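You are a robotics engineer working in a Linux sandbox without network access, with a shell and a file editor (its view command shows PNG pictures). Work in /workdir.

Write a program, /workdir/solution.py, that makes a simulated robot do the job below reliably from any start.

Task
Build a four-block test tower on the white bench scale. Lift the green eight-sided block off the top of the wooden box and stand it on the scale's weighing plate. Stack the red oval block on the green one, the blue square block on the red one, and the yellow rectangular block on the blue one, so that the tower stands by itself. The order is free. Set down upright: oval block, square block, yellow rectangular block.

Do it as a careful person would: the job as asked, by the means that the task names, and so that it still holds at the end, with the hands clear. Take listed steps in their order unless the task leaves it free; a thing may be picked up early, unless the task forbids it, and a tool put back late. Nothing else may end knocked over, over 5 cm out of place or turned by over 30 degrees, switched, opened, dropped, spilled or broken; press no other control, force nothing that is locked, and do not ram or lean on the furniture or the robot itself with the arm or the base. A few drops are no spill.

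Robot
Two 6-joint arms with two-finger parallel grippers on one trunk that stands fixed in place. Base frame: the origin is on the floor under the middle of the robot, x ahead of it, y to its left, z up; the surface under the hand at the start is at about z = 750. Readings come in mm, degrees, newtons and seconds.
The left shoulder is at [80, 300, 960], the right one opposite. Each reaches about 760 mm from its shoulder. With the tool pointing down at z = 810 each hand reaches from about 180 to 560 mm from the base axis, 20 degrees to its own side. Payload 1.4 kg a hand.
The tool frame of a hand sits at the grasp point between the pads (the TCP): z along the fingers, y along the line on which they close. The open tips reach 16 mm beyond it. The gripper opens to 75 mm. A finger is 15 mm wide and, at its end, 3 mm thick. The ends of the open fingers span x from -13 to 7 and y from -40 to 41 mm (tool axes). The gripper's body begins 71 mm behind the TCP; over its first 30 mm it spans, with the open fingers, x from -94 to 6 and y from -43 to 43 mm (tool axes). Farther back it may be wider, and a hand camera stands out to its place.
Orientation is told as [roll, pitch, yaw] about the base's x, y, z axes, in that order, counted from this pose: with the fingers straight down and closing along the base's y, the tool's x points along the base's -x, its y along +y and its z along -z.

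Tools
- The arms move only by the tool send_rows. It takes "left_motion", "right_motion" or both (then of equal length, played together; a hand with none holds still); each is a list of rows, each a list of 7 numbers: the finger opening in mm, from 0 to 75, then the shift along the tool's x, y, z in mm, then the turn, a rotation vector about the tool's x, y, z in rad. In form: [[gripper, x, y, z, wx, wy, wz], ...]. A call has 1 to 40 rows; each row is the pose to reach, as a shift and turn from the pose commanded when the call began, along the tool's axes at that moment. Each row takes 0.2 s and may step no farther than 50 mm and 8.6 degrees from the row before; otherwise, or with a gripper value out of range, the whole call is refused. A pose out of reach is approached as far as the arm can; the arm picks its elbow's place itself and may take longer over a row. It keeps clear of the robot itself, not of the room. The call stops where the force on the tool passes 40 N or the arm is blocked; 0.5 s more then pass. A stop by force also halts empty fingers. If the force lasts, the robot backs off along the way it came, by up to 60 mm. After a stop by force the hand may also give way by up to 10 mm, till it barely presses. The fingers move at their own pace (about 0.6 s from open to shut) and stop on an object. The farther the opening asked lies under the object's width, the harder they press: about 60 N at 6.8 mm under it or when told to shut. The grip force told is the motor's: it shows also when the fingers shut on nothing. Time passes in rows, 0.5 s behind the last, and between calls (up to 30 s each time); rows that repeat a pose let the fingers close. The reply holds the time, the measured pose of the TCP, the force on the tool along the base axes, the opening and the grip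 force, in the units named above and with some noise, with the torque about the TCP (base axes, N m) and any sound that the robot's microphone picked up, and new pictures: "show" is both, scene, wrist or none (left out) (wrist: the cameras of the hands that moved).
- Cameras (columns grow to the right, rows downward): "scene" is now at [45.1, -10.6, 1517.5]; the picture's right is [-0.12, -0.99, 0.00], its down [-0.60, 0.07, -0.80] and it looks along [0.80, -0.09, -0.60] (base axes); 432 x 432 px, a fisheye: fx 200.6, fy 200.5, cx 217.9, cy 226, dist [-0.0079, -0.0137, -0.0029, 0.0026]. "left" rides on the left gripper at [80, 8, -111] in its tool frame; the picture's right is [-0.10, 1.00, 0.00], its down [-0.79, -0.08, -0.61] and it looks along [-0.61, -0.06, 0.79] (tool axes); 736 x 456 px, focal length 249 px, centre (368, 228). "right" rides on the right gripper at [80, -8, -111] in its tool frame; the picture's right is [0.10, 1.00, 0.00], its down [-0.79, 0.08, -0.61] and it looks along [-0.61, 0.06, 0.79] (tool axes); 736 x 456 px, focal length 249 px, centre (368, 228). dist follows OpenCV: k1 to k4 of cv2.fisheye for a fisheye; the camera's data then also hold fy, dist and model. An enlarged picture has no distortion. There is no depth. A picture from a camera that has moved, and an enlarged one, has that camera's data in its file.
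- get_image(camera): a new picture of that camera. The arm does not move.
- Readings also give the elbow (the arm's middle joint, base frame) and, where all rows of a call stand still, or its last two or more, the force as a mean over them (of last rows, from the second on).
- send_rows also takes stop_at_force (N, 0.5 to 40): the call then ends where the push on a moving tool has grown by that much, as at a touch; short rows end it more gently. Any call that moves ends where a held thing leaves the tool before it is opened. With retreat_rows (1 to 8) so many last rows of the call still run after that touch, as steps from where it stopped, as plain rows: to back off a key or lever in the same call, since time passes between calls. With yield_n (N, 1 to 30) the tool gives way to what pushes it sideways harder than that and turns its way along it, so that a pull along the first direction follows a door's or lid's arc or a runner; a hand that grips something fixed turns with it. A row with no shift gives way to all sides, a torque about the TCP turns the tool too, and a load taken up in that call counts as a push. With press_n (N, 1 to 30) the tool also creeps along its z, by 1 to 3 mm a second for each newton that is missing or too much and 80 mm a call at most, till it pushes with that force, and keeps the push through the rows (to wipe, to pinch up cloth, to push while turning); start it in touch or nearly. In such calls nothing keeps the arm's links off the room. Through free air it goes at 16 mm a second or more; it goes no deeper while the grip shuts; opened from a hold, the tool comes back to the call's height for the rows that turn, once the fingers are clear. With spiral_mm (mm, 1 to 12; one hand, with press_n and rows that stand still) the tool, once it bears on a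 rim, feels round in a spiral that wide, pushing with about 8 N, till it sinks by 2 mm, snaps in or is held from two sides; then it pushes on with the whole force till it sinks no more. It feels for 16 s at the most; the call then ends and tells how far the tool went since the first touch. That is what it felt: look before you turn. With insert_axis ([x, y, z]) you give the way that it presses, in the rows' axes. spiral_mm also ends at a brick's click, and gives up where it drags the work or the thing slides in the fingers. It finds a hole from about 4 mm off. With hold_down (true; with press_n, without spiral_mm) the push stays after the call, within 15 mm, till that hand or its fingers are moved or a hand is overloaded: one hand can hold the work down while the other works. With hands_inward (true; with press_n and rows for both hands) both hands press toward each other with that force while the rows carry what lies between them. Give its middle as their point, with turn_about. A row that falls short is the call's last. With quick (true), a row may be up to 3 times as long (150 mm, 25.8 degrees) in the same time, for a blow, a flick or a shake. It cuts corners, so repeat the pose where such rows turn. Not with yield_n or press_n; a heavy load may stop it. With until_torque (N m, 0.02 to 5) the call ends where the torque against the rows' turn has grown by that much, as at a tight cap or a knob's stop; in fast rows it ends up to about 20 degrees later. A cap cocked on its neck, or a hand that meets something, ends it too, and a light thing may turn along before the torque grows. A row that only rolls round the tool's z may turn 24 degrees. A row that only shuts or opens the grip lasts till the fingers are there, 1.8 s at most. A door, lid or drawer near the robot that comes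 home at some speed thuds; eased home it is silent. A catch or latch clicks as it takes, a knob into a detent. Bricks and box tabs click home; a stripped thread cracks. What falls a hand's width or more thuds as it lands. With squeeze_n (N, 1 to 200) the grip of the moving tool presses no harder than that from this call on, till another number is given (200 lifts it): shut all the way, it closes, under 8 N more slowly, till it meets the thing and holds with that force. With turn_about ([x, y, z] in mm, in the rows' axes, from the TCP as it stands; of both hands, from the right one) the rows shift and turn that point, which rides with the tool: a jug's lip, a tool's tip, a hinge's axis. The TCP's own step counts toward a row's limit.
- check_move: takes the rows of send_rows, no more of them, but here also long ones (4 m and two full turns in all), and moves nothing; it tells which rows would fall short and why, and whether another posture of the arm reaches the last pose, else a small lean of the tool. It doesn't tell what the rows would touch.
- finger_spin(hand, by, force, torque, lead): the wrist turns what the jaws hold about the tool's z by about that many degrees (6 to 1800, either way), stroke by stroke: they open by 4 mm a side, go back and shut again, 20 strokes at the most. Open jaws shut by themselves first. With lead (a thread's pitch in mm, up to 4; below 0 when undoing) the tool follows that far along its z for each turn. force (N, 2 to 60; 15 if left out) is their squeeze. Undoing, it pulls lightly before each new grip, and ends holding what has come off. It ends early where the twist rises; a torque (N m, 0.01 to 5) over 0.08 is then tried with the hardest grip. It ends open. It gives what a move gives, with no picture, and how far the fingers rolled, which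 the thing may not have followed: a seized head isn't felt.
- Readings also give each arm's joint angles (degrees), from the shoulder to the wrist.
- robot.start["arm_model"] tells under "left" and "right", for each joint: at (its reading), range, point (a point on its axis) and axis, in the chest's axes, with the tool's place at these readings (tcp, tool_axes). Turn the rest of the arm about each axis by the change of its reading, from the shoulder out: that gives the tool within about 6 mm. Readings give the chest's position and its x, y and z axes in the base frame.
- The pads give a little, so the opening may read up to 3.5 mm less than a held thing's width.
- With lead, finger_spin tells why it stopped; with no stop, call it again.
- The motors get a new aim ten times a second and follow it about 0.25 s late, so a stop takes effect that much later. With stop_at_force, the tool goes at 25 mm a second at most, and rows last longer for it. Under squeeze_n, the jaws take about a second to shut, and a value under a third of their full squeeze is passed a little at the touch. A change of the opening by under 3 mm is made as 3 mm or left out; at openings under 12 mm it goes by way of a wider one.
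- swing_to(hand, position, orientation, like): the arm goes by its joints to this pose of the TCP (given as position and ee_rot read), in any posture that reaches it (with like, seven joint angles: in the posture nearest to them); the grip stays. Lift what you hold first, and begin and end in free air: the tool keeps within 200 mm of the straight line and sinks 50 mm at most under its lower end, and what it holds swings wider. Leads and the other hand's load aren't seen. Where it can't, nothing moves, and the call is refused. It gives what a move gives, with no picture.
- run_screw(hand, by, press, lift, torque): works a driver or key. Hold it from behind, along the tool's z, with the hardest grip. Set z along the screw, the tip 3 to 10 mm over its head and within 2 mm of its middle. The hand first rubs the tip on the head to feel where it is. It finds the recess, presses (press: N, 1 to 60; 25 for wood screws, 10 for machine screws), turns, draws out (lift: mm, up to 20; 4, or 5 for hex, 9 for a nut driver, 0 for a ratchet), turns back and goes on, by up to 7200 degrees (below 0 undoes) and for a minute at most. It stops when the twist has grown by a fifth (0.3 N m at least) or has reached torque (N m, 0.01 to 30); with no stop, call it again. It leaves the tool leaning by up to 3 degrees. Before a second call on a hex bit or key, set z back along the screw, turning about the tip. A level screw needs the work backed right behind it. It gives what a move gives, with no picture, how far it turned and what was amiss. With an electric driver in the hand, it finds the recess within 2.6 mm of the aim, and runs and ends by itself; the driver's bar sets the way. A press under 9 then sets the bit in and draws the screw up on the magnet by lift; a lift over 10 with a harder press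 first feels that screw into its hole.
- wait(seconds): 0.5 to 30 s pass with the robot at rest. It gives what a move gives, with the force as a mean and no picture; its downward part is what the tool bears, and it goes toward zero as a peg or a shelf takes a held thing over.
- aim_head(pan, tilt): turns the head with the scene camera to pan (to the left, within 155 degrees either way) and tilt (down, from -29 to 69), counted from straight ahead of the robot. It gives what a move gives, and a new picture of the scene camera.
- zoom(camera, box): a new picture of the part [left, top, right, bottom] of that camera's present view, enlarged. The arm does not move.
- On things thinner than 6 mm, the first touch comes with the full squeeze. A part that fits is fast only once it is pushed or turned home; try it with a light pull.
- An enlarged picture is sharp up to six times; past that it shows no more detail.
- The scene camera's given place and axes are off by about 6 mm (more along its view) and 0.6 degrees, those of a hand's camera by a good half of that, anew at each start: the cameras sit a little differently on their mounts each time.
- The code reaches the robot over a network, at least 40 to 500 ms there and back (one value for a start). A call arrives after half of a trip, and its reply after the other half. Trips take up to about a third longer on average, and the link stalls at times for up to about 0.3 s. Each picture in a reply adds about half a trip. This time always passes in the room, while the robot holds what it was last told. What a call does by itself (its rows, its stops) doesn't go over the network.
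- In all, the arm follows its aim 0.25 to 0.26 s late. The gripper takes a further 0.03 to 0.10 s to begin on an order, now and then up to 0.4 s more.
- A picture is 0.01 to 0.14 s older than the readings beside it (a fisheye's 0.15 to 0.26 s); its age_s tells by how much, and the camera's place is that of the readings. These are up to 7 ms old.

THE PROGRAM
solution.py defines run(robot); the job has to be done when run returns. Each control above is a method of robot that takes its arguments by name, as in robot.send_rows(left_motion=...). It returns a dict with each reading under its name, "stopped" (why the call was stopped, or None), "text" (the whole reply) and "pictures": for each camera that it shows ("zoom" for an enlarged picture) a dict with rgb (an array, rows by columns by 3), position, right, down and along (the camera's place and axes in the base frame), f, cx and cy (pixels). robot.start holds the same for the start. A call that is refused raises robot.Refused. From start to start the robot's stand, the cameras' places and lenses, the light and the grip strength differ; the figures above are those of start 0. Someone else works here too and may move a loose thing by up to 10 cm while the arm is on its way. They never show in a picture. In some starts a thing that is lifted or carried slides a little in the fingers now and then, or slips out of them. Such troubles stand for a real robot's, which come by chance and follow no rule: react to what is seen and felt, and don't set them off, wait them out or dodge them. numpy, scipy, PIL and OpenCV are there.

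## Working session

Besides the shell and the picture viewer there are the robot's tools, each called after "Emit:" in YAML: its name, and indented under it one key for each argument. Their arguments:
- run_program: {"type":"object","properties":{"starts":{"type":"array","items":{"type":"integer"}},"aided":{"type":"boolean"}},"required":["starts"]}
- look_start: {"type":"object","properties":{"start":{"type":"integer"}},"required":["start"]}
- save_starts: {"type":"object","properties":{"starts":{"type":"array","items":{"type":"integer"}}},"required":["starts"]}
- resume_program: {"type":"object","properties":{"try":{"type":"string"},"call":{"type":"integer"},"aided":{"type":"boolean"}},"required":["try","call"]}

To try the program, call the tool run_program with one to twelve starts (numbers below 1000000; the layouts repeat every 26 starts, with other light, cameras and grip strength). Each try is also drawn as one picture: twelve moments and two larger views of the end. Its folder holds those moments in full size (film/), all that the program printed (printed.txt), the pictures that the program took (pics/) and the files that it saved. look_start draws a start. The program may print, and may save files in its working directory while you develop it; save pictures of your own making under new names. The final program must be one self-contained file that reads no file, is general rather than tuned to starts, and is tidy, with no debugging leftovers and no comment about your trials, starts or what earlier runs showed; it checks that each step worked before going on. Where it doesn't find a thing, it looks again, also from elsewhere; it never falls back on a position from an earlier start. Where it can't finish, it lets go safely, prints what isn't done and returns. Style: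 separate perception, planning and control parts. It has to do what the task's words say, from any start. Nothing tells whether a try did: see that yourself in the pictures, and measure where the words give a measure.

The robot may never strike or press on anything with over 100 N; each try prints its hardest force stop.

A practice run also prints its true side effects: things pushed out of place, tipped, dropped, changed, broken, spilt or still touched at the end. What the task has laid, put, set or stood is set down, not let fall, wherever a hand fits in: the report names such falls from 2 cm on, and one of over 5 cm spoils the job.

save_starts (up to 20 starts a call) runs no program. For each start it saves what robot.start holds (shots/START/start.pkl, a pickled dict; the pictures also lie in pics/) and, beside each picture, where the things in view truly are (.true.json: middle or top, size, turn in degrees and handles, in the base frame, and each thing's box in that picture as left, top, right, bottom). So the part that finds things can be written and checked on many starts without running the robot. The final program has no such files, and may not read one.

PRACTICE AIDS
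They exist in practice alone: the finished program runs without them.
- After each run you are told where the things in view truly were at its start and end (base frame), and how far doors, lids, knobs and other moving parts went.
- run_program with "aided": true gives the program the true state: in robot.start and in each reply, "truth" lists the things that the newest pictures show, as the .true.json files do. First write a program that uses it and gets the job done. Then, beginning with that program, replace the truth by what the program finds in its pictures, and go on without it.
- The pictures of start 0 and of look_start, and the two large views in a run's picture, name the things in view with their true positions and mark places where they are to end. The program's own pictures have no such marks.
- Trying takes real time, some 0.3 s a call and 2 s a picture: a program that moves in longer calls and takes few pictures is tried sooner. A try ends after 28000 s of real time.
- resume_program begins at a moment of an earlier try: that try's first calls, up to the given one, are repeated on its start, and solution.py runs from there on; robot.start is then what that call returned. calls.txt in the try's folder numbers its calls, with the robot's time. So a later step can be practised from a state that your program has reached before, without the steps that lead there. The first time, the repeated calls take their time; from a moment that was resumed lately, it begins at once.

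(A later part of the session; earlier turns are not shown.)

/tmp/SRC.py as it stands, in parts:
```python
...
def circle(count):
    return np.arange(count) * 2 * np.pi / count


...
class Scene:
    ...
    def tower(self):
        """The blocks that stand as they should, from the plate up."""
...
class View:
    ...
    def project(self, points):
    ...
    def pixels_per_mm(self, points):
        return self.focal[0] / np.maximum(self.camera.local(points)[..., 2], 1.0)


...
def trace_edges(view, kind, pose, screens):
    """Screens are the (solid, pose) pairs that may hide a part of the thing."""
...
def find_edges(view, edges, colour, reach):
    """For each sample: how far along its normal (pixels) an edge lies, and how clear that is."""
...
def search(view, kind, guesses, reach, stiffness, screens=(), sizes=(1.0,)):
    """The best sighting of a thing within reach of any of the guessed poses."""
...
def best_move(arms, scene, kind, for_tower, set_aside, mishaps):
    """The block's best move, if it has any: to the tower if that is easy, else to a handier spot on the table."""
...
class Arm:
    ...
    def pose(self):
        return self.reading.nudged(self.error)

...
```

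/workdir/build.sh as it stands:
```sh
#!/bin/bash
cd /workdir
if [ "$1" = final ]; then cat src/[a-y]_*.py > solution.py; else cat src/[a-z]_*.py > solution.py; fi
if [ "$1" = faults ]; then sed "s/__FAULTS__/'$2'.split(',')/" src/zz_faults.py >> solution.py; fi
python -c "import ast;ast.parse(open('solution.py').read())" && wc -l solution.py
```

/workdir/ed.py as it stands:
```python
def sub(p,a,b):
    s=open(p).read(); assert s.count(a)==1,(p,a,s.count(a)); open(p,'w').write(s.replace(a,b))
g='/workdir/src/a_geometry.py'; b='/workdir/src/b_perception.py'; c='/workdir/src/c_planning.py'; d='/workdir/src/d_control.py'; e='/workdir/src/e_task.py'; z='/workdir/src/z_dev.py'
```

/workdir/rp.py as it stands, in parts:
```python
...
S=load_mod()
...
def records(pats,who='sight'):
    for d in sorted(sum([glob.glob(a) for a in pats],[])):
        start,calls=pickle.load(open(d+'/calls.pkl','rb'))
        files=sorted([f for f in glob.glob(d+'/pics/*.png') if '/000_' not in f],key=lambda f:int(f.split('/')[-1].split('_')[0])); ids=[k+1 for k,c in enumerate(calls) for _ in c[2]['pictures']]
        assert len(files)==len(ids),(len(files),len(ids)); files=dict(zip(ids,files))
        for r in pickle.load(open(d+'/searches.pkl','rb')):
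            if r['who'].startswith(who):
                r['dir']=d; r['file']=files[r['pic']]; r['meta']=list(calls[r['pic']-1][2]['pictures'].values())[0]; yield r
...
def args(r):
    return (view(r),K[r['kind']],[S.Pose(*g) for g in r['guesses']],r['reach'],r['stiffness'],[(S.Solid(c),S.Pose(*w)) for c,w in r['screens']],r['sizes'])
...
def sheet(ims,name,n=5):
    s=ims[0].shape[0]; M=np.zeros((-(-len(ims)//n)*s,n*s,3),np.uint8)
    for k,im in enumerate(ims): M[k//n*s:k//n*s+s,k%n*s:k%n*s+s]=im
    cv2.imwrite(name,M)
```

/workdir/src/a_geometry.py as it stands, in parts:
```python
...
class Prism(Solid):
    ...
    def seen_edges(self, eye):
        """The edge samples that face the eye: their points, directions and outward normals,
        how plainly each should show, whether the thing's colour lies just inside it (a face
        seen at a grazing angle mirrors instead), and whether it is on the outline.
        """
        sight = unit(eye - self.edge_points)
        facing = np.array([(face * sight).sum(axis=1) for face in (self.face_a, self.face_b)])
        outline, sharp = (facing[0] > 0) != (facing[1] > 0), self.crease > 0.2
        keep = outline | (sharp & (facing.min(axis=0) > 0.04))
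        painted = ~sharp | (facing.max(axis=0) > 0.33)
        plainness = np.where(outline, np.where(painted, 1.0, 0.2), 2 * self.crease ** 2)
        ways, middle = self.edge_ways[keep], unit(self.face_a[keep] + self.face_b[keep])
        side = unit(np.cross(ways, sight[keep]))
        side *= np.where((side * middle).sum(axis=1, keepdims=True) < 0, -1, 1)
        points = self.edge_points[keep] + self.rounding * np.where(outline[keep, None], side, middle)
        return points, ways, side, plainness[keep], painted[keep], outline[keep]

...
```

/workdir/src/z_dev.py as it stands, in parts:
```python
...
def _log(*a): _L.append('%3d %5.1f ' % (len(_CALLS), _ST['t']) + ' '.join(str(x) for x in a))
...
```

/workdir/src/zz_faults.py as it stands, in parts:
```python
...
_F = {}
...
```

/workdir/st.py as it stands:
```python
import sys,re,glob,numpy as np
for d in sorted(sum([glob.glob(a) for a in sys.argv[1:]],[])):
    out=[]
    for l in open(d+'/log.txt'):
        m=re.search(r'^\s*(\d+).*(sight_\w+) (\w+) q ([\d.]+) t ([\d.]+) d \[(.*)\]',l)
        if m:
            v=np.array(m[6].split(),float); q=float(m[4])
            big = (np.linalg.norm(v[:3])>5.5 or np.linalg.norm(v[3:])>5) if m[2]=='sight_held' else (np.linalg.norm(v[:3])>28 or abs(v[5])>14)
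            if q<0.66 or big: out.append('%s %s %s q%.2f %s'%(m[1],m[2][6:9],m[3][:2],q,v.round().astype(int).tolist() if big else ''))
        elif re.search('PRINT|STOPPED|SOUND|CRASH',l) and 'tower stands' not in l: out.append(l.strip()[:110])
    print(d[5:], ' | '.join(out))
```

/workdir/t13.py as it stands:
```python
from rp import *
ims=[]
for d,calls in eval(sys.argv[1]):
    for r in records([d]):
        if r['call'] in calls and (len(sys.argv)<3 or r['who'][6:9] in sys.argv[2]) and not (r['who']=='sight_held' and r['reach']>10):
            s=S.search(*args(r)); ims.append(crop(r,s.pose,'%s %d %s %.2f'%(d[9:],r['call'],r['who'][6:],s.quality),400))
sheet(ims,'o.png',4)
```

```bash
cd /workdir; python st.py 'runs/014_*' | cut -c1-900; for s in 214 223; do echo; grep -E "PRINT|PLAN|GRASP|RELEASE|STOP" runs/014_start$s/log.txt | cut -c1-190 | tail -32; done; grep "   true" runs/014_*/log.txt | awk -F: '{a[$1]=$0} END{for(k in a) print a[k]}' | cut -c1-260
```

```text
014_start214 90 131.8 PRINT FAULT drop red [392.  -7. 862.] | 91 136.6 SOUND ['heard: thud'] | 91 136.6 PRINT the red oval block has slipped from the fingers | 113 172.7 PRINT FAULT drop red [ 547. -242.  864.] | 114 177.4 PRINT the red oval block has slipped from the fingers | 210 res re q0.51  | 210 323.1 PRINT the red oval block is not where it was expected | 219 res re q0.50  | 219 339.3 PRINT the red oval block is not where it was expected
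014_start220 56  97.1 PRINT FAULT drop red [439. 101. 783.] | 58 hel re q0.40 [0, 0, -8, 0, 1, 0] | 58 hel re q0.74 [3, 0, -16, -1, 2, 0] | 147 264.5 PRINT FAULT drop blue [ 509. -173.  937.] | 148 269.9 SOUND ['heard: thud'] | 148 269.9 PRINT the blue square block has slipped from the fingers
014_start221 13 res gr q0.97 [-12, -8, 2, 3, 0, 41] | 91 150.5 PRINT FAULT drop red [ 552. -142.  864.] | 92 155.5 PRINT the red oval block has slipped from the fingers | 173 292.1 PRINT FAULT drop blue [ 425. -318.  897.] | 174 297.3 SOUND ['heard: thud'] | 174 297.3 PRINT the blue square block has slipped from the fingers
014_start223 24 hel gr q0.95 [0, -2, -8, 1, -2, 0] | 90 res gr q0.96 [2, 3, -2, 1, -1, -44] | 147 245.4 PRINT FAULT drop blue [398.  46. 875.] | 148 250.8 SOUND ['heard: thud'] | 148 250.8 PRINT the blue square block has slipped from the fingers | 205 359.1 PRINT FAULT drop yellow [ 543. -204.  942.] | 206 365.1 PRINT the yellow rectangular block has slipped from the fingers

 36  49.9 RELEASE green [ 546.8 -242.6  792.3] tilt 0.8 TRUE [541.0, -250.0, 788.0] y-133.0 t1 play [0.1 0.6 0.3 0.4 0.3 0.3 0.1 0.8 0.7 0.6 0.4 0.3]
 45  58.7 PLAN red left relay 3.2 [503. 157. 776.] hd 4 lean 25 -> [397.   0. 776.] hd -0 lean 25 err [0. 0. 0. 0. 0. 0.]
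 55  78.8 GRASP red w 29.6 N 41.9 held [-0.1 -2.2  7.2] err [ 4.3 -0.2  7.1  1.5 -5.4  0. ]
 65  94.8 RELEASE red [398.3   0.4 772.4] tilt 0.4 TRUE [391.0, -13.0, 771.0] y-93.0 t2 play [0.2 0.5 0.8 0.2 0.4 0.4 0.3 0.9 0.3 0.7 0.2 0.4]
 75 106.7 PLAN red right tower 0.3 [392.  -6. 776.] hd -2 lean 25 -> [ 545. -243.  834.] hd -0 lean 25 err [ 3.2  8.3 -6.5 -2.5  2.8  0. ]
 88 127.8 GRASP red w 29.6 N 41.7 held [-1.5 -0.5  6.1] err [ 4.1  0.6 -3.1 -3.6  1.1 -0. ]
 90 131.8 PRINT FAULT drop red [392.  -7. 862.]
 91 136.6 PRINT the red oval block has slipped from the fingers
 99 144.3 PLAN red right tower 0.5 [392.  -4. 776.] hd -2 lean 30 -> [ 544. -243.  834.] hd -0 lean 30 err [ 4.1  0.6 -3.1 -3.6  1.1 -0. ]
107 161.3 GRASP red w 29.6 N 42.0 held [-0.3  0.5  6. ] err [ 4.9 -0.9 -3.4 -3.8  1.1 -0. ]
113 172.7 PRINT FAULT drop red [ 547. -242.  864.]
114 177.4 PRINT the red oval block has slipped from the fingers
121 183.6 PLAN red right tower 0.6 [ 540. -239.  834.] hd -1 lean 30 -> [ 547. -241.  834.] hd -15 lean 30 err [ 1.2  7.  -3.4 -2.7  2.2  0. ]
132 201.4 GRASP red w 30.0 N 41.9 held [ 0.3 -0.   7.4] err [ 3.4  7.9 -5.7 -1.7  2.6  0. ]
143 213.1 RELEASE red [ 550.9 -240.4  827.9] tilt 0.2 TRUE [544.0, -247.0, 828.0] y-103.0 t2 play [0.1 0.4 0.3 0.5 0.3 0.3 0.2 0.9 0.6 0.6 0.2 0.3]
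152 223.7 PLAN blue left relay 6.3 [380. -83. 774.] hd 0 lean 25 -> [377.   3. 774.] hd -45 lean 25 err [ 4.3 -0.2  7.1  1.5 -5.4  0. ]
166 251.3 GRASP blue w 27.7 N 40.9 held [ 1.6 -0.3 11.4] err [ 2.  -2.9  4.  -0.6 -4.1  0.1]
177 268.0 RELEASE blue [380.4  -0.1 762.9] tilt 89.9 TRUE [379.0, -10.0, 765.0] y-138.0 t93 play [0.2 0.7 0.2 0.2 0.2 0.3 0.2 0.8 0.4 0.5 0.2 0.4]
185 278.2 PLAN blue right tower 2.8 [380.   0. 775.] hd 131 lean -20 -> [ 543. -249.  872.] hd 45 lean 70 err [ 4.7  7.7 -6.2 -1.7  3.5  0.1]
205 308.8 GRASP blue w 27.7 N 40.9 held [ 0.1  0.8 12.9] err [ 8.7  6.2  2.6 -2.8  3.1  0. ]
210 323.1 PRINT the red oval block is not where it was expected
216 331.0 PLAN blue right tower 1.8 held -> [ 540. -253.  872.] hd 45 lean 70 err [ 8.7  6.2  2.6 -2.8  3.1  0. ]
219 339.3 PRINT the red oval block is not where it was expected
225 347.1 PLAN blue right relay 7.2 held -> [399. -96. 791.] hd 110 lean -21 err [ 8.7  6.2  2.6 -2.8  3.1  0. ]
237 373.1 RELEASE blue [ 399.9 -100.5  760.8] tilt 89.9 TRUE [400.0, -109.0, 765.0] y-157.0 t90 play [0.2 0.7 0.2 0.3 0.5 0.2 0.1 0.9 0.3 0.3 0.4 0.1]
245 385.1 PLAN blue right tower 2.6 [402. -97. 776.] hd 113 lean -25 -> [ 541. -235.  873.] hd -30 lean 65 err [ 8.7  6.2  2.6 -2.8  3.1  0. ]
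265 414.4 GRASP blue w 27.7 N 41.2 held [ 0.8 -1.9 11.4] err [12.7  6.8  5.3 -2.8  3.8  0. ]
283 440.9 RELEASE blue [ 551.4 -241.4  867.9] tilt 0.4 TRUE [545.0, -248.0, 869.0] y60.0 t3 play [0.3 0.4 0.3 0.2 0.4 0.2 0.3 0.7 0.7 0.5 0.3 0.1]
291 452.1 PLAN yellow right tower 0.8 [402. 106. 776.] hd 1 lean 25 -> [ 548. -241.  914.] hd -0 lean 25 err [ 5.3  6.7 -9.5 -3.2  3.2 -0. ]
305 476.0 GRASP yellow w 23.0 N 39.8 held [-0.6 -1.8  8.3] err [ 3.1 -2.2 -2.3 -4.6  0.7 -0.1]
322 498.8 RELEASE yellow [ 550.8 -241.7  907.8] tilt 0.4 TRUE [544.0, -247.0, 908.0] y-88.0 t1 play [0.1 0.8 0.2 0.5 0.4 0.1 0.1 0.7 0.9 0.3 0.3 0.2]
329 509.1 PRINT The tower stands: green, red, blue and yellow on the scale.

 10   8.5 PLAN green right tower 0.4 [545. -10. 918.] hd 44 lean 40 -> [ 535. -204.  793.] hd 15 lean 40 err [0. 0. 0. 0. 0. 0.]
 20  31.9 GRASP green w 32.7 N 40.7 held [0.6 2.  7.2] err [ 2.6 -3.4  1.2 -0.5 -0.5 -0. ]
 32  50.0 RELEASE green [ 540.3 -203.   789.2] tilt 0.5 TRUE [541.0, -200.0, 788.0] y-120.0 t1 play [0.2 0.7 0.7 0.4 0.4 0.4 0.1 0.9 0.7 0.7 0.2 0.3]
 41  59.1 PLAN red left relay 3.2 [503. 196. 776.] hd 3 lean 25 -> [397.  50. 776.] hd -0 lean 25 err [0. 0. 0. 0. 0. 0.]
 53  83.8 GRASP red w 29.9 N 41.0 held [ 2.4 -0.4  7.7] err [ 7.   1.5 -7.6  0.5  3.   0. ]
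 64 101.9 RELEASE red [399.8  48.5 772.2] tilt 0.4 TRUE [397.0, 61.0, 770.0] y-92.0 t2 play [0.2 0.5 0.2 0.2 0.4 0.1 0.2 0.6 0.6 0.2 0.3 0.3]
 74 113.8 PLAN red right tower 0.4 [399.  58. 776.] hd 1 lean 25 -> [ 540. -205.  834.] hd 15 lean 25 err [-1.8 -2.7  3.6 -0.2 -1.  -0. ]
 86 138.0 GRASP red w 29.9 N 40.7 held [ 0.5 -0.1  7. ] err [ 2.1 -0.5 -0.7  0.2 -1.1 -0. ]
 98 155.3 RELEASE red [ 545.1 -202.9  829.2] tilt 0.9 TRUE [543.0, -199.0, 829.0] y-75.0 t2 play [0.3 0.6 0.3 0.4 0.3 0.1 0.2 1.  0.5 0.4 0.2 0.5]
106 165.1 PLAN blue left relay 5.9 [378. -42. 774.] hd -2 lean 25 -> [396.  53. 774.] hd -32 lean 25 err [ 7.   1.5 -7.6  0.5  3.   0. ]
116 190.2 GRASP blue w 27.6 N 41.1 held [ 0.3 -1.4 12.8] err [  7.3   9.5 -10.1   3.2   3.2   0.1]
126 205.8 RELEASE blue [400.3  50.8 765.6] tilt 89.9 TRUE [398.0, 52.0, 765.0] y-124.0 t92 play [0.2 0.6 0.3 0.4 0.4 0.3 0.2 0.9 0.6 0.5 0.3 0.4]
134 216.2 PLAN blue right tower 3.2 [397.  53. 776.] hd 145 lean -25 -> [ 537. -211.  873.] hd 45 lean 65 err [ 0.9 -2.2  2.3 -0.7 -0.2 -0. ]
145 241.2 GRASP blue w 27.8 N 40.4 held [-0.3 -0.3 13.9] err [ 1.4 -0.2 -2.  -1.9  0.2 -0. ]
147 245.4 PRINT FAULT drop blue [398.  46. 875.]
148 250.8 PRINT the blue square block has slipped from the fingers
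155 261.7 PLAN blue right tower 3.4 [393.  43. 776.] hd 143 lean -25 -> [ 539. -213.  873.] hd 60 lean 65 err [ 1.4 -0.2 -2.  -1.9  0.2 -0. ]
169 288.9 GRASP blue w 27.8 N 40.9 held [-0.4 -0.  11. ] err [ 1.9 -1.3 -2.4 -2.5  0.9  0. ]
183 313.3 RELEASE blue [ 544.9 -202.9  867.6] tilt 0.8 TRUE [543.0, -201.0, 868.0] y150.0 t1 play [0.1 0.6 0.3 0.2 0.2 0.4 0.1 0.7 0.6 0.4 0.4 0.4]
190 324.6 PLAN yellow right tower 1.6 [401. 147. 775.] hd -0 lean 40 -> [ 540. -205.  913.] hd 15 lean 40 err [-0.8 -4.4  2.6 -0.9 -1.9 -0. ]
199 345.6 GRASP yellow w 23.2 N 40.2 held [-0.3 -1.5  6.3] err [ 1.  -0.7 -1.6  0.  -0.2 -0. ]
205 359.1 PRINT FAULT drop yellow [ 543. -204.  942.]
206 365.1 PRINT the yellow rectangular block has slipped from the fingers
213 371.6 PLAN yellow right relay 13.8 [ 551. -266.  793.] hd 61 lean 45 -> [392.  14. 775.] hd 61 lean 45 err [ 1.8 -4.7  3.3 -0.1  0.3 -0. ]
221 392.4 GRASP yellow w 40.9 N 39.4 held [-0.2 -2.1 19.4] err [ 0.8 -5.4  1.2 -0.4 -2.  -0.1]
232 412.1 RELEASE yellow [402.7  28.3 762.8] tilt 89.9 TRUE [400.0, 34.0, 763.0] y-100.0 t89 play [0.3 0.6 0.4 0.4 0.4 0.4 0.2 0.6 0.5 0.7 0.5 0.2]
239 422.8 PLAN yellow right tower 4.2 [402.  35. 775.] hd 140 lean -15 -> [ 535. -213.  911.] hd 45 lean 75 err [ 0.8 -5.4  1.2 -0.4 -2.  -0.1]
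252 452.6 GRASP yellow w 37.3 N 40.6 held [-1.   0.4 15.1] err [ 2.   0.5 -1.8 -0.3 -1.8 -0.1]
273 486.6 RELEASE yellow [ 544.4 -203.2  908.7] tilt 0.3 TRUE [542.0, -200.0, 908.0] y45.0 t178 play [0.2 0.6 0.3 0.2 0.2 0.2 0.2 0.7 0.6 0.6 0.4 0.1]
279 497.6 PRINT The tower stands: green, red, blue and yellow on the scale.
runs/014_start214/log.txt:329 509.1    true green [544.0, -249.0, 788.0] y-131.0 t0; red [545.0, -247.0, 828.0] y-103.0 t0; blue [546.0, -249.0, 868.0] y60.0 t0; yellow [544.0, -247.0, 908.0] y-88.0 t0; white [520.0, -250.0, 759.0] y-90.0 t0; wood [568.0, -8.0
runs/014_start221/log.txt:243 415.5    true green [541.0, -150.0, 788.0] y-133.0 t0; red [540.0, -151.0, 828.0] y-74.0 t0; blue [540.0, -151.0, 868.0] y76.0 t0; yellow [542.0, -153.0, 908.0] y-165.0 t0; white [520.0, -150.0, 759.0] y-90.0 t0; wood [568.0, 92.0
runs/014_start220/log.txt:239 421.6    true green [589.0, -151.0, 788.0] y-74.0 t0; red [592.0, -149.0, 828.0] y-76.0 t0; blue [591.0, -150.0, 868.0] y120.0 t0; yellow [589.0, -150.0, 908.0] y-75.0 t0; white [570.0, -150.0, 759.0] y-90.0 t0; wood [618.0, 92.0,
runs/014_start223/log.txt:279 497.6    true green [541.0, -200.0, 788.0] y-119.0 t0; red [544.0, -199.0, 828.0] y-74.0 t0; blue [541.0, -200.0, 868.0] y152.0 t0; yellow [542.0, -201.0, 908.0] y45.0 t180; white [520.0, -200.0, 759.0] y-90.0 t0; wood [568.0, 42.
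```

```bash
cd /workdir; sed -n '/^205 /,/^219 .*PRINT/p' runs/014_start214/log.txt | grep -v -E "SURVEY|seen|true" | cut -c1-200; python t13.py "(('runs/014_start214',[208,209,210,219,268,270,272]),('runs/008_start600006',[160,169]),('runs/012_start217',[206]))" res
```

```text
205 308.8 GRASP blue w 27.7 N 40.9 held [ 0.1  0.8 12.9] err [ 8.7  6.2  2.6 -2.8  3.1  0. ]
206 310.6   move r 14.0 [380.   3. 810.] off [-0.   0.3 -2.6 -0.4  0.3  0.1] w 27.7 F [2.0, 2.3, -2.1] TRUE [380.0, -9.0, 796.0] y-138.0 t90
207 312.8   move r 36.0 [378.   2. 893.] off [-2.3 -0.8 -1.8 -0.1  0.  -0. ] w 27.7 F [-1.5, -1.2, -2.0] TRUE [379.0, -11.0, 880.0] y-138.0 t90
208 320.8   move r 36.0 [ 403. -278.  896.] off [ 0.4 -0.3  0.6 -0.1  0.1 -0.1] w 27.7 F [2.9, -1.2, -1.8] TRUE [412.0, -271.0, 879.0] y135.0 t4
209 323.1   move r 36.0 [ 524. -271.  908.] off [ 1.3 -1.1  0.3 -0.2  0.2 -0.3] w 27.7 F [-1.0, -0.1, -1.4] TRUE [533.0, -266.0, 890.0] y135.0 t4
210 323.1    sight_held blue q 0.91 t 0.99 d [ 2.9  2.9  0.4 -0.2  0.4  0. ]
210 323.1    sight_resting red q 0.51 t 1.00 d [ 0.2  4.  11.1  0.2 -1.  -2.2]
210 323.1 PRINT the red oval block is not where it was expected
211 325.4   move r 36.0 [ 464. -276.  905.] off [ 0.2 -1.1 -2.9  0.2  0.3  0.2] w 27.7 F [6.5, -2.5, -2.8] TRUE [473.0, -269.0, 887.0] y135.0 t4
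212 329.9   move r 36.0 [ 419. -359.  876.] off [-1.4  0.7 -3.7  0.2  0.6  0. ] w 27.7 F [-3.0, 0.1, -0.2] TRUE [413.0, -364.0, 857.0] y82.0 t49
216 331.0 PLAN blue right tower 1.8 held -> [ 540. -253.  872.] hd 45 lean 70 err [ 8.7  6.2  2.6 -2.8  3.1  0. ]
217 337.6   move r 36.0 [ 460. -277.  909.] off [ 0.1 -0.3  2.3 -0.3 -0.3 -0.3] w 27.7 F [2.7, 0.2, -0.5] TRUE [469.0, -270.0, 892.0] y135.0 t5
218 339.3   move r 36.0 [ 521. -275.  908.] off [ 1.1 -1.6  0.7 -0.3 -0.2 -0.1] w 27.7 F [-5.8, 1.5, -0.5] TRUE [530.0, -269.0, 890.0] y135.0 t4
219 339.3    sight_held blue q 0.94 t 0.98 d [ 0.8  0.7  0.4  0.6 -0.7  0.1]
219 339.3    sight_resting red q 0.50 t 1.00 d [-0.5  3.5 11.2  0.6 -0.9 -3.2]
219 339.3 PRINT the red oval block is not where it was expected
```

View /workdir/o.png

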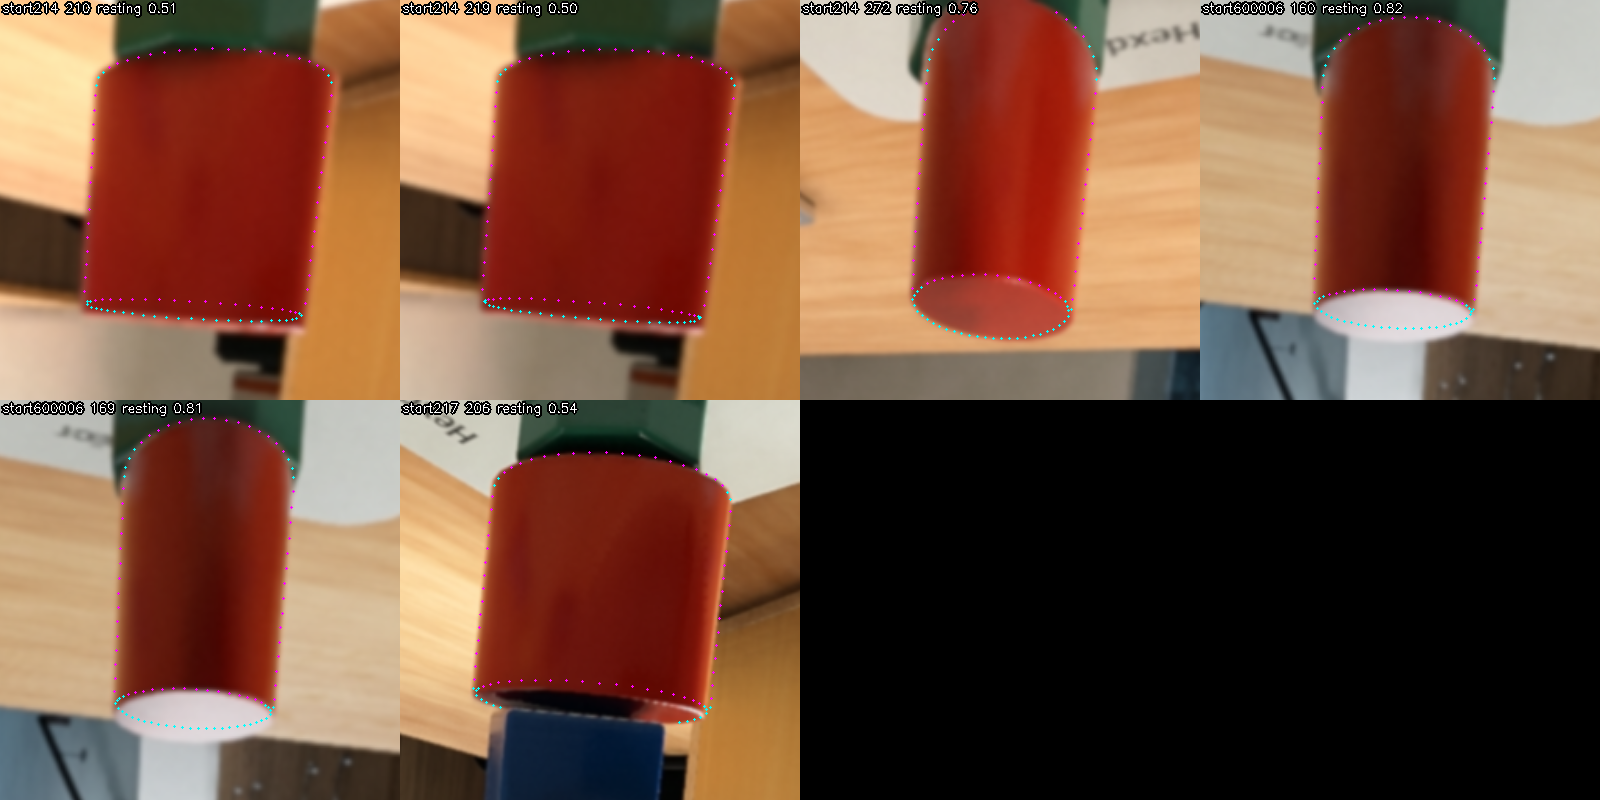

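```bash
cd /workdir; cat t12.py; cat t17.py | head -40
```

```text
from rp import *
import time,collections
t0=time.time()
R=list(records(sys.argv[1].split(','))); Q=collections.defaultdict(list); pairs=collections.defaultdict(list); prev=None; low=[]
for r in R:
    if r['who']=='sight_held' and r['reach']>10: continue
    s=S.search(*args(r)); r['new']=s; Q[r['who'][6:9],r['kind']].append(s.quality)
    if s.quality<0.68: low.append((r['dir'][9:],r['call'],r['who'][6:9],r['kind'],'%.2f'%s.quality))
    if prev is not None and prev['who']=='sight_held' and r['who']=='sight_resting' and prev['call']==r['call'] and r['kind']!='white' and r['truth']:
        a,b=r['truth'].get(prev['kind']),r['truth'].get(r['kind'])
        true=np.array(a['centre'])-np.array(b['centre'])
        rest=s.pose; k=K[r['kind']]; fix=k.settled(rest.R)@rest.R.T
        est=fix@(prev['new'].pose.p-rest.p)
        tilt=np.degrees(np.arccos(min(1,abs((fix@prev['new'].pose.R)[2,2]))))
        if true[2]<60: pairs[prev['kind']].append(np.r_[est-true,tilt-a['tilt']])
        if np.linalg.norm(est-true)>(5 if true[2]<60 else 8): low.append((r['dir'][9:],r['call'],prev['kind'],est-true))
    prev=r
for k,v in sorted(Q.items()): print(k,len(v),'q min %.2f p5 %.2f med %.2f'%(min(v),np.percentile(v,5),np.median(v)))
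for k,v in pairs.items(): v=np.array(v); print(k,len(v),'mean',v.mean(0),'sd',v.std(0),'max',np.abs(v).max(0))
print(' | '.join(' '.join(map(str,l)) for l in low))
print('%.0f s'%(time.time()-t0))
from rp import *
import collections,time
t0=time.time(); n=0; Q=collections.defaultdict(list); odd=[]
for r in records(sys.argv[1].split(','),'find'):
    s=S.search(*args(r)); (p,R),q,t=r['result'] if r['result'][0] else ((None,None),0,0); n+=1
    was=q>0.55 and t>0.15
    if s.convinces(): Q[r['who'],r['kind']].append((s.quality,s.tint))
    if was!=s.convinces() or (was and (np.linalg.norm(p-s.pose.p)>6 or abs(q-s.quality)>0.1)): odd.append('%s %d %s %s %.2f/%.2f->%.2f/%.2f %s'%(r['dir'][9:],r['call'],r['who'][5:],r['kind'],q,t,s.quality,s.tint,(s.pose.p-p).round()))
for k,v in sorted(Q.items()): v=np.array(v); print(k,len(v),'q min %.2f p10 %.2f med %.2f | tint min %.2f med %.2f'%(v[:,0].min(),np.percentile(v[:,0],10),np.median(v[:,0]),v[:,1].min(),np.median(v[:,1])))
print(n,len(odd)); print('\n'.join(odd[:40])); print('%.0f s'%(time.time()-t0))
```

```bash
cd /workdir; export OMP_NUM_THREADS=1; python t12.py 'runs/008_*,runs/012_*,runs/014_*' | cut -c1-2500; python - <<'E'
from ed import *
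sub(g,'''        plainness = np.where(outline, np.where(painted, 1.0, 0.2), 2 * self.crease ** 2)
''','''        inner = 2 * self.crease ** 2 * np.minimum(1, facing.min(axis=0) / 0.25) ** 2
        plainness = np.where(outline, np.where(painted, 1.0, 0.2), inner)
''')
E
python t12.py 'runs/008_*,runs/012_*,runs/014_*' | cut -c1-2500
```

```text
('hel', 'blue') 146 q min 0.59 p5 0.81 med 0.97
('hel', 'green') 59 q min 0.88 p5 0.90 med 0.94
('hel', 'red') 111 q min 0.40 p5 0.68 med 0.93
('hel', 'yellow') 100 q min 0.74 p5 0.81 med 0.93
('res', 'blue') 286 q min 0.78 p5 0.91 med 0.99
('res', 'green') 141 q min 0.80 p5 0.85 med 0.94
('res', 'red') 227 q min 0.50 p5 0.81 med 0.91
('res', 'white') 48 q min 0.81 p5 0.82 med 0.98
('res', 'yellow') 86 q min 0.79 p5 0.85 med 0.97
red 50 mean [-0.6 -0.3 -0.  -0.7] sd [2.1 0.9 1.2 1.5] max [5.2 2.1 3.5 8.3]
blue 67 mean [ 1.   0.9  0.2 -2.7] sd [1.9 2.2 1.1 4.2] max [ 6.   9.2  3.5 21.6]
yellow 57 mean [  0.    0.1  -0.3 -13.4] sd [ 2.1  0.9  1.3 45.1] max [  6.3   3.1   3.3 178.7]
start3003 153 blue [ 5.8 -0.5 -0.6] | start3003 184 yellow [ 7.8  3.7 -2.6] | start3003 187 yellow [ 6.   2.7 -2. ] | start3003 189 yellow [ 6.3  3.1 -3.3] | start3003 192 yellow [ 4.7  2.  -3.1] | start216 152 hel blue 0.65 | start216 156 blue [0.5 5.3 3.5] | start216 160 blue [0.6 5.6 2.4] | start216 163 blue [ 6.   9.2 -0.6] | start216 167 blue [3.8 8.7 0.1] | start216 170 blue [2.6 6.8 0. ] | start216 172 hel blue 0.59 | start216 172 blue [2.6 7.1 0.7] | start216 264 yellow [-4.  -1.9  3.2] | start216 266 yellow [-4.4 -2.1  2.1] | start217 62 hel red 0.67 | start217 206 res red 0.54 | start218 55 hel red 0.58 | start218 93 hel red 0.63 | start218 93 red [ 5.2  0.5 -2.1] | start219 86 red [-8.5 -4.2  3.9] | start219 93 hel red 0.58 | start219 95 hel red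 0.57 | start214 210 res red 0.51 | start214 219 res red 0.50 | start220 58 hel red 0.40
110 s
('hel', 'blue') 146 q min 0.64 p5 0.77 med 0.97
('hel', 'green') 59 q min 0.88 p5 0.89 med 0.94
('hel', 'red') 111 q min 0.40 p5 0.69 med 0.93
('hel', 'yellow') 100 q min 0.74 p5 0.81 med 0.92
('res', 'blue') 286 q min 0.82 p5 0.91 med 0.99
('res', 'green') 141 q min 0.81 p5 0.86 med 0.94
('res', 'red') 227 q min 0.55 p5 0.81 med 0.91
('res', 'white') 48 q min 0.81 p5 0.84 med 0.98
('res', 'yellow') 86 q min 0.79 p5 0.85 med 0.97
red 50 mean [-0.6 -0.3 -0.  -0.8] sd [2.  0.9 1.2 1.5] max [5.  2.1 3.5 8.3]
blue 67 mean [ 0.9  0.9  0.3 -2.7] sd [1.8 2.2 1.1 4.2] max [ 6.   9.2  3.5 21.6]
yellow 57 mean [  0.    0.1  -0.3 -13.4] sd [ 2.   0.9  1.2 45.1] max [  6.3   3.    3.3 178.6]
start3003 184 yellow [ 7.7  3.7 -2.5] | start3003 187 yellow [ 6.   2.7 -2. ] | start3003 189 yellow [ 6.3  3.  -3.3] | start3003 192 yellow [ 4.7  2.  -3.1] | start216 152 hel blue 0.64 | start216 156 blue [0.5 5.3 3.5] | start216 160 blue [0.6 5.6 2.4] | start216 163 blue [ 6.   9.2 -0.5] | start216 167 blue [4.  8.8 1.1] | start216 170 blue [2.6 6.8 0. ] | start216 172 blue [2.6 7.  0.7] | start216 264 yellow [-3.6 -1.8  3.1] | start217 62 hel red 0.64 | start217 206 res red 0.55 | start218 55 hel red 0.58 | start218 93 red [ 5.   0.5 -2.1] | start219 86 red [-8.5 -4.2  3.9] | start220 58 hel red 0.40
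87 s
```

```bash
cd /workdir; cat > t24.py <<'E'
from rp import *
ims=[]
for d,calls in eval(sys.argv[1]):
    for r in records([d]):
        if r['call'] in calls and r['who'][6:9]==sys.argv[2] and not (r['who']=='sight_held' and r['reach']>10):
            s=S.search(*args(r)); v,kind,_,_,_,scr,_=args(r)
            e=S.trace_edges(v,kind,s.pose,scr); zoom=v.pixels_per_mm(e.points)
            gaps,cl=S.find_edges(v,e,kind.colour,np.clip(.6*np.median(zoom),2,25))
            found=cl/(1+(gaps/np.maximum(1.2,.6*zoom))**4)
            im=v.rgb.astype(np.uint8)[:,:,::-1].copy(); u=v.project(s.pose.p); rad=1.6*kind.shape.half.max()*v.pixels_per_mm(s.pose.p); k=300/rad
            im=cv2.warpAffine(im,np.array([[k,0,300-k*u[0]],[0,k,300-k*u[1]]]),(600,600))
            for p,f,w in zip((e.pixels-u)*k+300,found,e.plainness): cv2.circle(im,(int(p[0]),int(p[1])),int(1+2*w),(0,int(255*f),int(255*(1-f))) if f>.5 else (255,0,255),1)
            cv2.putText(im,'%s %d %.2f zoom %.1f'%(d[9:],r['call'],s.quality,np.median(zoom)),(2,14),0,.5,(255,255,255),1); ims.append(im)
sheet(ims,'o.png',2)
E
python t24.py "(('runs/014_start214',[210]),('runs/012_start217',[206]))" res
```

```text
(no output)
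```

View /workdir/o.png

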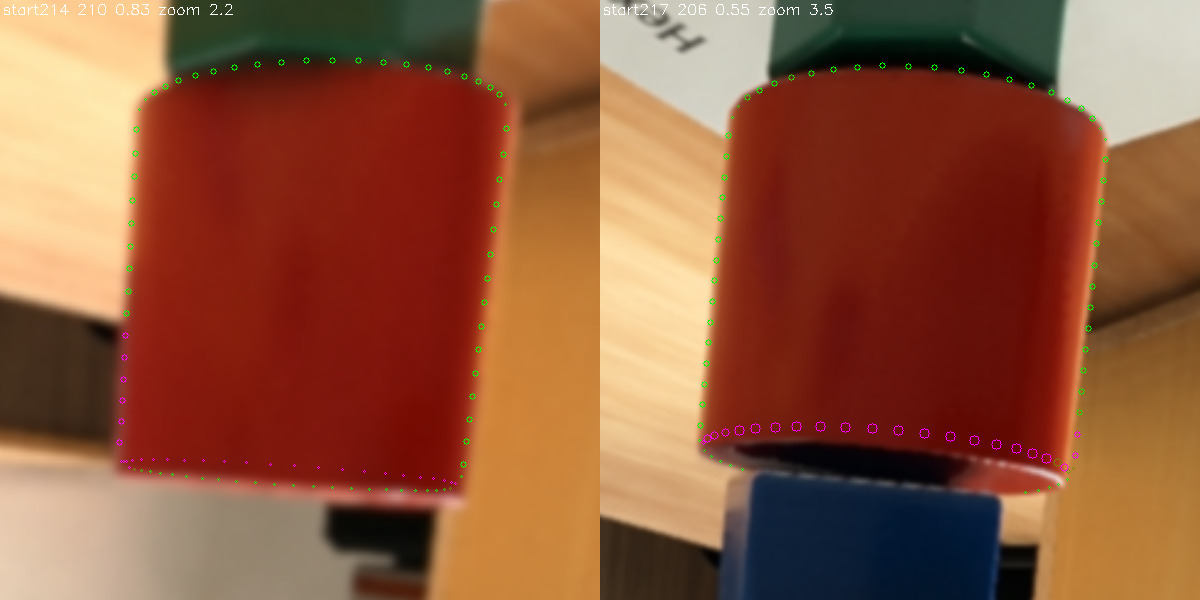

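```bash
cd /workdir; cat >> src/zz_faults.py <<'E'
_plan3 = plan_move
def plan_move(arms, scene, *a):
    if 'takedown' in _FAULTS and not any(arm.load for arm in arms):
        n = len(scene.tower())
        if n == 3 and _F.get('td') is None: _F['td'] = 1
        if _F.get('td') == 1:
            if n > 1:
                _log('PRINT FAULT takedown', n); return best_move(arms, scene, scene.tower()[-1], False, False, 0)
            _F['td'] = 2
    return _plan3(arms, scene, *a)
E
./build.sh faults takedown,lift,moved
```

```text
1681 solution.py
```

Emit:
run_program:
  starts: [234,235,236,237]
  aided: true

```text
start 234: the program ran to its end; ended at 620 s after 366 calls; force stops 0; side effects: none; picture: runs/015_start234/film.png
truly, at the start (base frame, mm): octagon block middle [594.0, 47.0, 913.0], turned -90.0 degrees; bench scale pan top [588.0, -150.0, 768.0], turned -90.0 degrees; oval block middle [550.0, 250.0, 770.0], turned -90.0 degrees; square block middle [430.0, 10.0, 764.0], turned -90.0 degrees; rectangle block middle [450.0, 200.0, 770.0], turned -90.0 degrees; sliding lid middle [602.0, 151.0, 829.0], slid to -0.0 (shut 0.0, open 120.0); bench scale middle [570.0, -150.0, 759.0], turned -90.0 degrees; clover block middle [580.0, 88.0, 814.0], turned -4.0 degrees; hexagon block middle [575.0, 92.0, 776.0], turned -70.0 degrees; shape sorter box middle [618.0, 92.0, 821.0], turned -74.0 degrees; diamond block middle [587.0, 39.0, 819.0], turned -40.0 degrees; round peg middle [535.0, -590.0, 784.0], turned -90.0 degrees; mobile phone middle [727.0, -395.0, 754.0], turned -94.0 degrees; square peg middle [535.0, -640.0, 784.0], turned -90.0 degrees; sorting tray middle [500.0, -650.0, 762.0], turned -90.0 degrees; hexagonal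 peg middle [535.0, -690.0, 784.0], turned -90.0 degrees
truly, at the end (base frame, mm): octagon block middle [589.0, -150.0, 788.0], turned -73.0 degrees; bench scale pan top [588.0, -150.0, 768.0], turned -90.0 degrees; oval block middle [591.0, -148.0, 828.0], turned -75.0 degrees; square block middle [593.0, -149.0, 868.0], turned 106.0 degrees; rectangle block middle [593.0, -148.0, 908.0], turned -74.0 degrees; bench scale tare button middle [484.0, -205.0, 769.0], slid to -0.0 (shut 0.0, open 2.0); sorting tray middle [500.0, -650.0, 762.0], turned -90.0 degrees; square peg middle [535.0, -640.0, 784.0], turned -90.0 degrees; hexagonal peg middle [535.0, -690.0, 784.0], turned -90.0 degrees; sliding lid middle [602.0, 151.0, 829.0], slid to -0.0 (shut 0.0, open 120.0); bench scale middle [570.0, -150.0, 759.0], turned -90.0 degrees; hexagon block middle [575.0, 92.0, 776.0], turned -70.0 degrees; mobile phone middle [727.0, -395.0, 754.0], turned -94.0 degrees
truly, parts that move: sliding lid slides from 0 (shut) to 120 (open) mm: -0 at the start, -0 to -0 on the way, -0 at the end; bench scale tare button slides from 0 (shut) to 2 (open) mm: -0 at the start, -0 to -0 on the way, -0 at the end; controller turret turns from 0 (shut) to -50 (open) degrees: 0 at the start, 0 to 0 on the way, 0 at the end
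the blue square block is not where it was expected
the blue square block has slipped from the fingers
The tower stands: green, red, blue and yellow on the scale.

start 235: the program ran to its end; ended at 528 s after 358 calls; force stops 0; side effects: none; picture: runs/015_start235/film.png
truly, at the start (base frame, mm): octagon block middle [544.0, 47.0, 913.0], turned -90.0 degrees; bench scale pan top [538.0, -150.0, 768.0], turned -90.0 degrees; oval block middle [500.0, 250.0, 770.0], turned -90.0 degrees; square block middle [380.0, 10.0, 764.0], turned -90.0 degrees; rectangle block middle [400.0, 200.0, 770.0], turned -90.0 degrees; bench scale tare button middle [434.0, -205.0, 769.0], slid to -0.0 (shut 0.0, open 2.0); sliding lid middle [552.0, 151.0, 829.0], slid to -0.0 (shut 0.0, open 120.0); bench scale middle [520.0, -150.0, 759.0], turned -90.0 degrees; clover block middle [530.0, 88.0, 814.0], turned -4.0 degrees; hexagon block middle [525.0, 92.0, 776.0], turned -70.0 degrees; shape sorter box middle [568.0, 92.0, 821.0], turned -74.0 degrees; diamond block middle [537.0, 39.0, 819.0], turned -40.0 degrees; round peg middle [485.0, -590.0, 784.0], turned -90.0 degrees; mobile phone middle [677.0, -395.0, 754.0], turned -94.0 degrees; square peg middle [485.0, -640.0, 784.0], turned -90.0 degrees; sorting tray middle [450.0, -650.0, 762.0], turned -90.0 degrees
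truly, at the end (base frame, mm): octagon block middle [541.0, -150.0, 788.0], turned -102.0 degrees; bench scale pan top [538.0, -150.0, 768.0], turned -90.0 degrees; oval block middle [543.0, -148.0, 828.0], turned -74.0 degrees; square block middle [546.0, -150.0, 868.0], turned 104.0 degrees; rectangle block middle [550.0, -147.0, 908.0], turned -74.0 degrees; round peg middle [485.0, -590.0, 784.0], turned -90.0 degrees; bench scale tare button middle [434.0, -205.0, 769.0], slid to -0.0 (shut 0.0, open 2.0); square peg middle [485.0, -640.0, 784.0], turned -90.0 degrees; sorting tray middle [450.0, -650.0, 762.0], turned -90.0 degrees; hexagonal peg middle [485.0, -690.0, 784.0], turned -90.0 degrees; bench scale middle [520.0, -150.0, 759.0], turned -90.0 degrees; sliding lid middle [552.0, 151.0, 829.0], slid to -0.0 (shut 0.0, open 120.0); mobile phone middle [677.0, -395.0, 754.0], turned -94.0 degrees; clover block middle [530.0, 88.0, 814.0], turned -4.0 degrees; hexagon block middle [525.0, 92.0, 776.0], turned -70.0 degrees; peg board middle [670.0, -650.0, 765.0], turned -90.0 degrees
truly, parts that move: bench scale tare button slides from 0 (shut) to 2 (open) mm: -0 at the start, -0 to -0 on the way, -0 at the end; sliding lid slides from 0 (shut) to 120 (open) mm: -0 at the start, -0 to -0 on the way, -0 at the end
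the green eight-sided block is not where it was expected
the blue square block has slipped from the fingers
The tower stands: green, red, blue and yellow on the scale.

start 236: the program ran to its end; ended at 396 s after 282 calls; force stops 0; side effects: none; picture: runs/015_start236/film.png
truly, at the start (base frame, mm): octagon block middle [544.0, -53.0, 913.0], turned -90.0 degrees; bench scale pan top [538.0, -250.0, 768.0], turned -90.0 degrees; oval block middle [500.0, 150.0, 770.0], turned -90.0 degrees; square block middle [380.0, -90.0, 764.0], turned -90.0 degrees; rectangle block middle [400.0, 100.0, 770.0], turned -90.0 degrees; bench scale tare button middle [434.0, -305.0, 769.0], slid to -0.0 (shut 0.0, open 2.0); bench scale middle [520.0, -250.0, 759.0], turned -90.0 degrees; diamond block middle [537.0, -61.0, 819.0], turned -40.0 degrees; sliding lid middle [552.0, 51.0, 829.0], slid to -0.0 (shut 0.0, open 120.0); network plug middle [672.0, 347.0, 776.0], turned -100.0 degrees; round power plug middle [668.0, 371.0, 771.0], turned -100.0 degrees; clover block middle [530.0, -12.0, 814.0], turned -4.0 degrees; star block middle [581.0, -47.0, 779.0], turned -59.0 degrees; shape sorter box middle [568.0, -8.0, 821.0], turned -74.0 degrees; hexagon block middle [525.0, -8.0, 776.0], turned -70.0 degrees; trapezoid block middle [598.0, 40.0, 779.0], turned 106.0 degrees
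truly, at the end (base frame, mm): octagon block middle [542.0, -252.0, 788.0], turned -133.0 degrees; bench scale pan top [538.0, -250.0, 768.0], turned -90.0 degrees; oval block middle [543.0, -250.0, 828.0], turned -88.0 degrees; square block middle [544.0, -251.0, 868.0], turned 92.0 degrees; rectangle block middle [547.0, -251.0, 908.0], turned -89.0 degrees; bench scale tare button middle [434.0, -305.0, 769.0], slid to -0.0 (shut 0.0, open 2.0); bench scale middle [520.0, -250.0, 759.0], turned -90.0 degrees; round peg middle [485.0, -690.0, 784.0], turned -90.0 degrees; square peg middle [485.0, -740.0, 784.0], turned -90.0 degrees; round power plug middle [668.0, 371.0, 771.0], turned -100.0 degrees; network plug middle [672.0, 347.0, 776.0], turned -100.0 degrees; sorting tray middle [450.0, -750.0, 762.0], turned -90.0 degrees; mobile phone middle [677.0, -495.0, 754.0], turned -94.0 degrees; diamond block middle [537.0, -61.0, 819.0], turned -40.0 degrees; hexagonal peg middle [485.0, -790.0, 784.0], turned -90.0 degrees
truly, parts that move: bench scale tare button slides from 0 (shut) to 2 (open) mm: -0 at the start, -0 to -0 on the way, -0 at the end; sliding lid slides from 0 (shut) to 120 (open) mm: -0 at the start, -0 to -0 on the way, -0 at the end
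the blue square block has slipped from the fingers
The tower stands: green, red, blue and yellow on the scale.

start 237: the program ran to its end; ended at 588 s after 365 calls; force stops 0; side effects: none; picture: runs/015_start237/film.png
truly, at the start (base frame, mm): octagon block middle [544.0, -3.0, 913.0], turned -90.0 degrees; bench scale pan top [538.0, -200.0, 768.0], turned -90.0 degrees; oval block middle [500.0, 200.0, 770.0], turned -90.0 degrees; square block middle [380.0, -40.0, 764.0], turned -90.0 degrees; rectangle block middle [400.0, 150.0, 770.0], turned -90.0 degrees; bench scale tare button middle [434.0, -255.0, 769.0], slid to -0.0 (shut 0.0, open 2.0); bench scale middle [520.0, -200.0, 759.0], turned -90.0 degrees; sliding lid middle [552.0, 101.0, 829.0], slid to -0.0 (shut 0.0, open 120.0); clover block middle [530.0, 38.0, 814.0], turned -4.0 degrees; hexagon block middle [525.0, 42.0, 776.0], turned -70.0 degrees; diamond block middle [537.0, -11.0, 819.0], turned -40.0 degrees; shape sorter box middle [568.0, 42.0, 821.0], turned -74.0 degrees; mobile phone middle [677.0, -445.0, 754.0], turned -94.0 degrees; round peg middle [485.0, -640.0, 784.0], turned -90.0 degrees; sorting tray middle [450.0, -700.0, 762.0], turned -90.0 degrees; power lead middle [814.0, 263.0, 746.0]
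truly, at the end (base frame, mm): octagon block middle [540.0, -202.0, 788.0], turned 47.0 degrees; bench scale pan top [538.0, -200.0, 768.0], turned -90.0 degrees; oval block middle [540.0, -202.0, 828.0], turned -73.0 degrees; square block middle [542.0, -200.0, 868.0], turned 106.0 degrees; rectangle block middle [542.0, -197.0, 908.0], turned -73.0 degrees; bench scale tare button middle [434.0, -255.0, 769.0], slid to -0.0 (shut 0.0, open 2.0); bench scale middle [520.0, -200.0, 759.0], turned -90.0 degrees; round peg middle [485.0, -640.0, 784.0], turned -90.0 degrees; square peg middle [485.0, -690.0, 784.0], turned -90.0 degrees; sorting tray middle [450.0, -700.0, 762.0], turned -90.0 degrees; mobile phone middle [677.0, -445.0, 754.0], turned -94.0 degrees; sliding lid middle [552.0, 101.0, 829.0], slid to -0.0 (shut 0.0, open 120.0); hexagonal peg middle [485.0, -740.0, 784.0], turned -90.0 degrees; diamond block middle [537.0, -11.0, 819.0], turned -40.0 degrees
truly, parts that move: bench scale tare button slides from 0 (shut) to 2 (open) mm: -0 at the start, -0 to -0 on the way, -0 at the end; sliding lid slides from 0 (shut) to 120 (open) mm: -0 at the start, -0 to -0 on the way, -0 at the end
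the green eight-sided block has slipped from the fingers
the red oval block is not where it was expected
The tower stands: green, red, blue and yellow on the scale.
```

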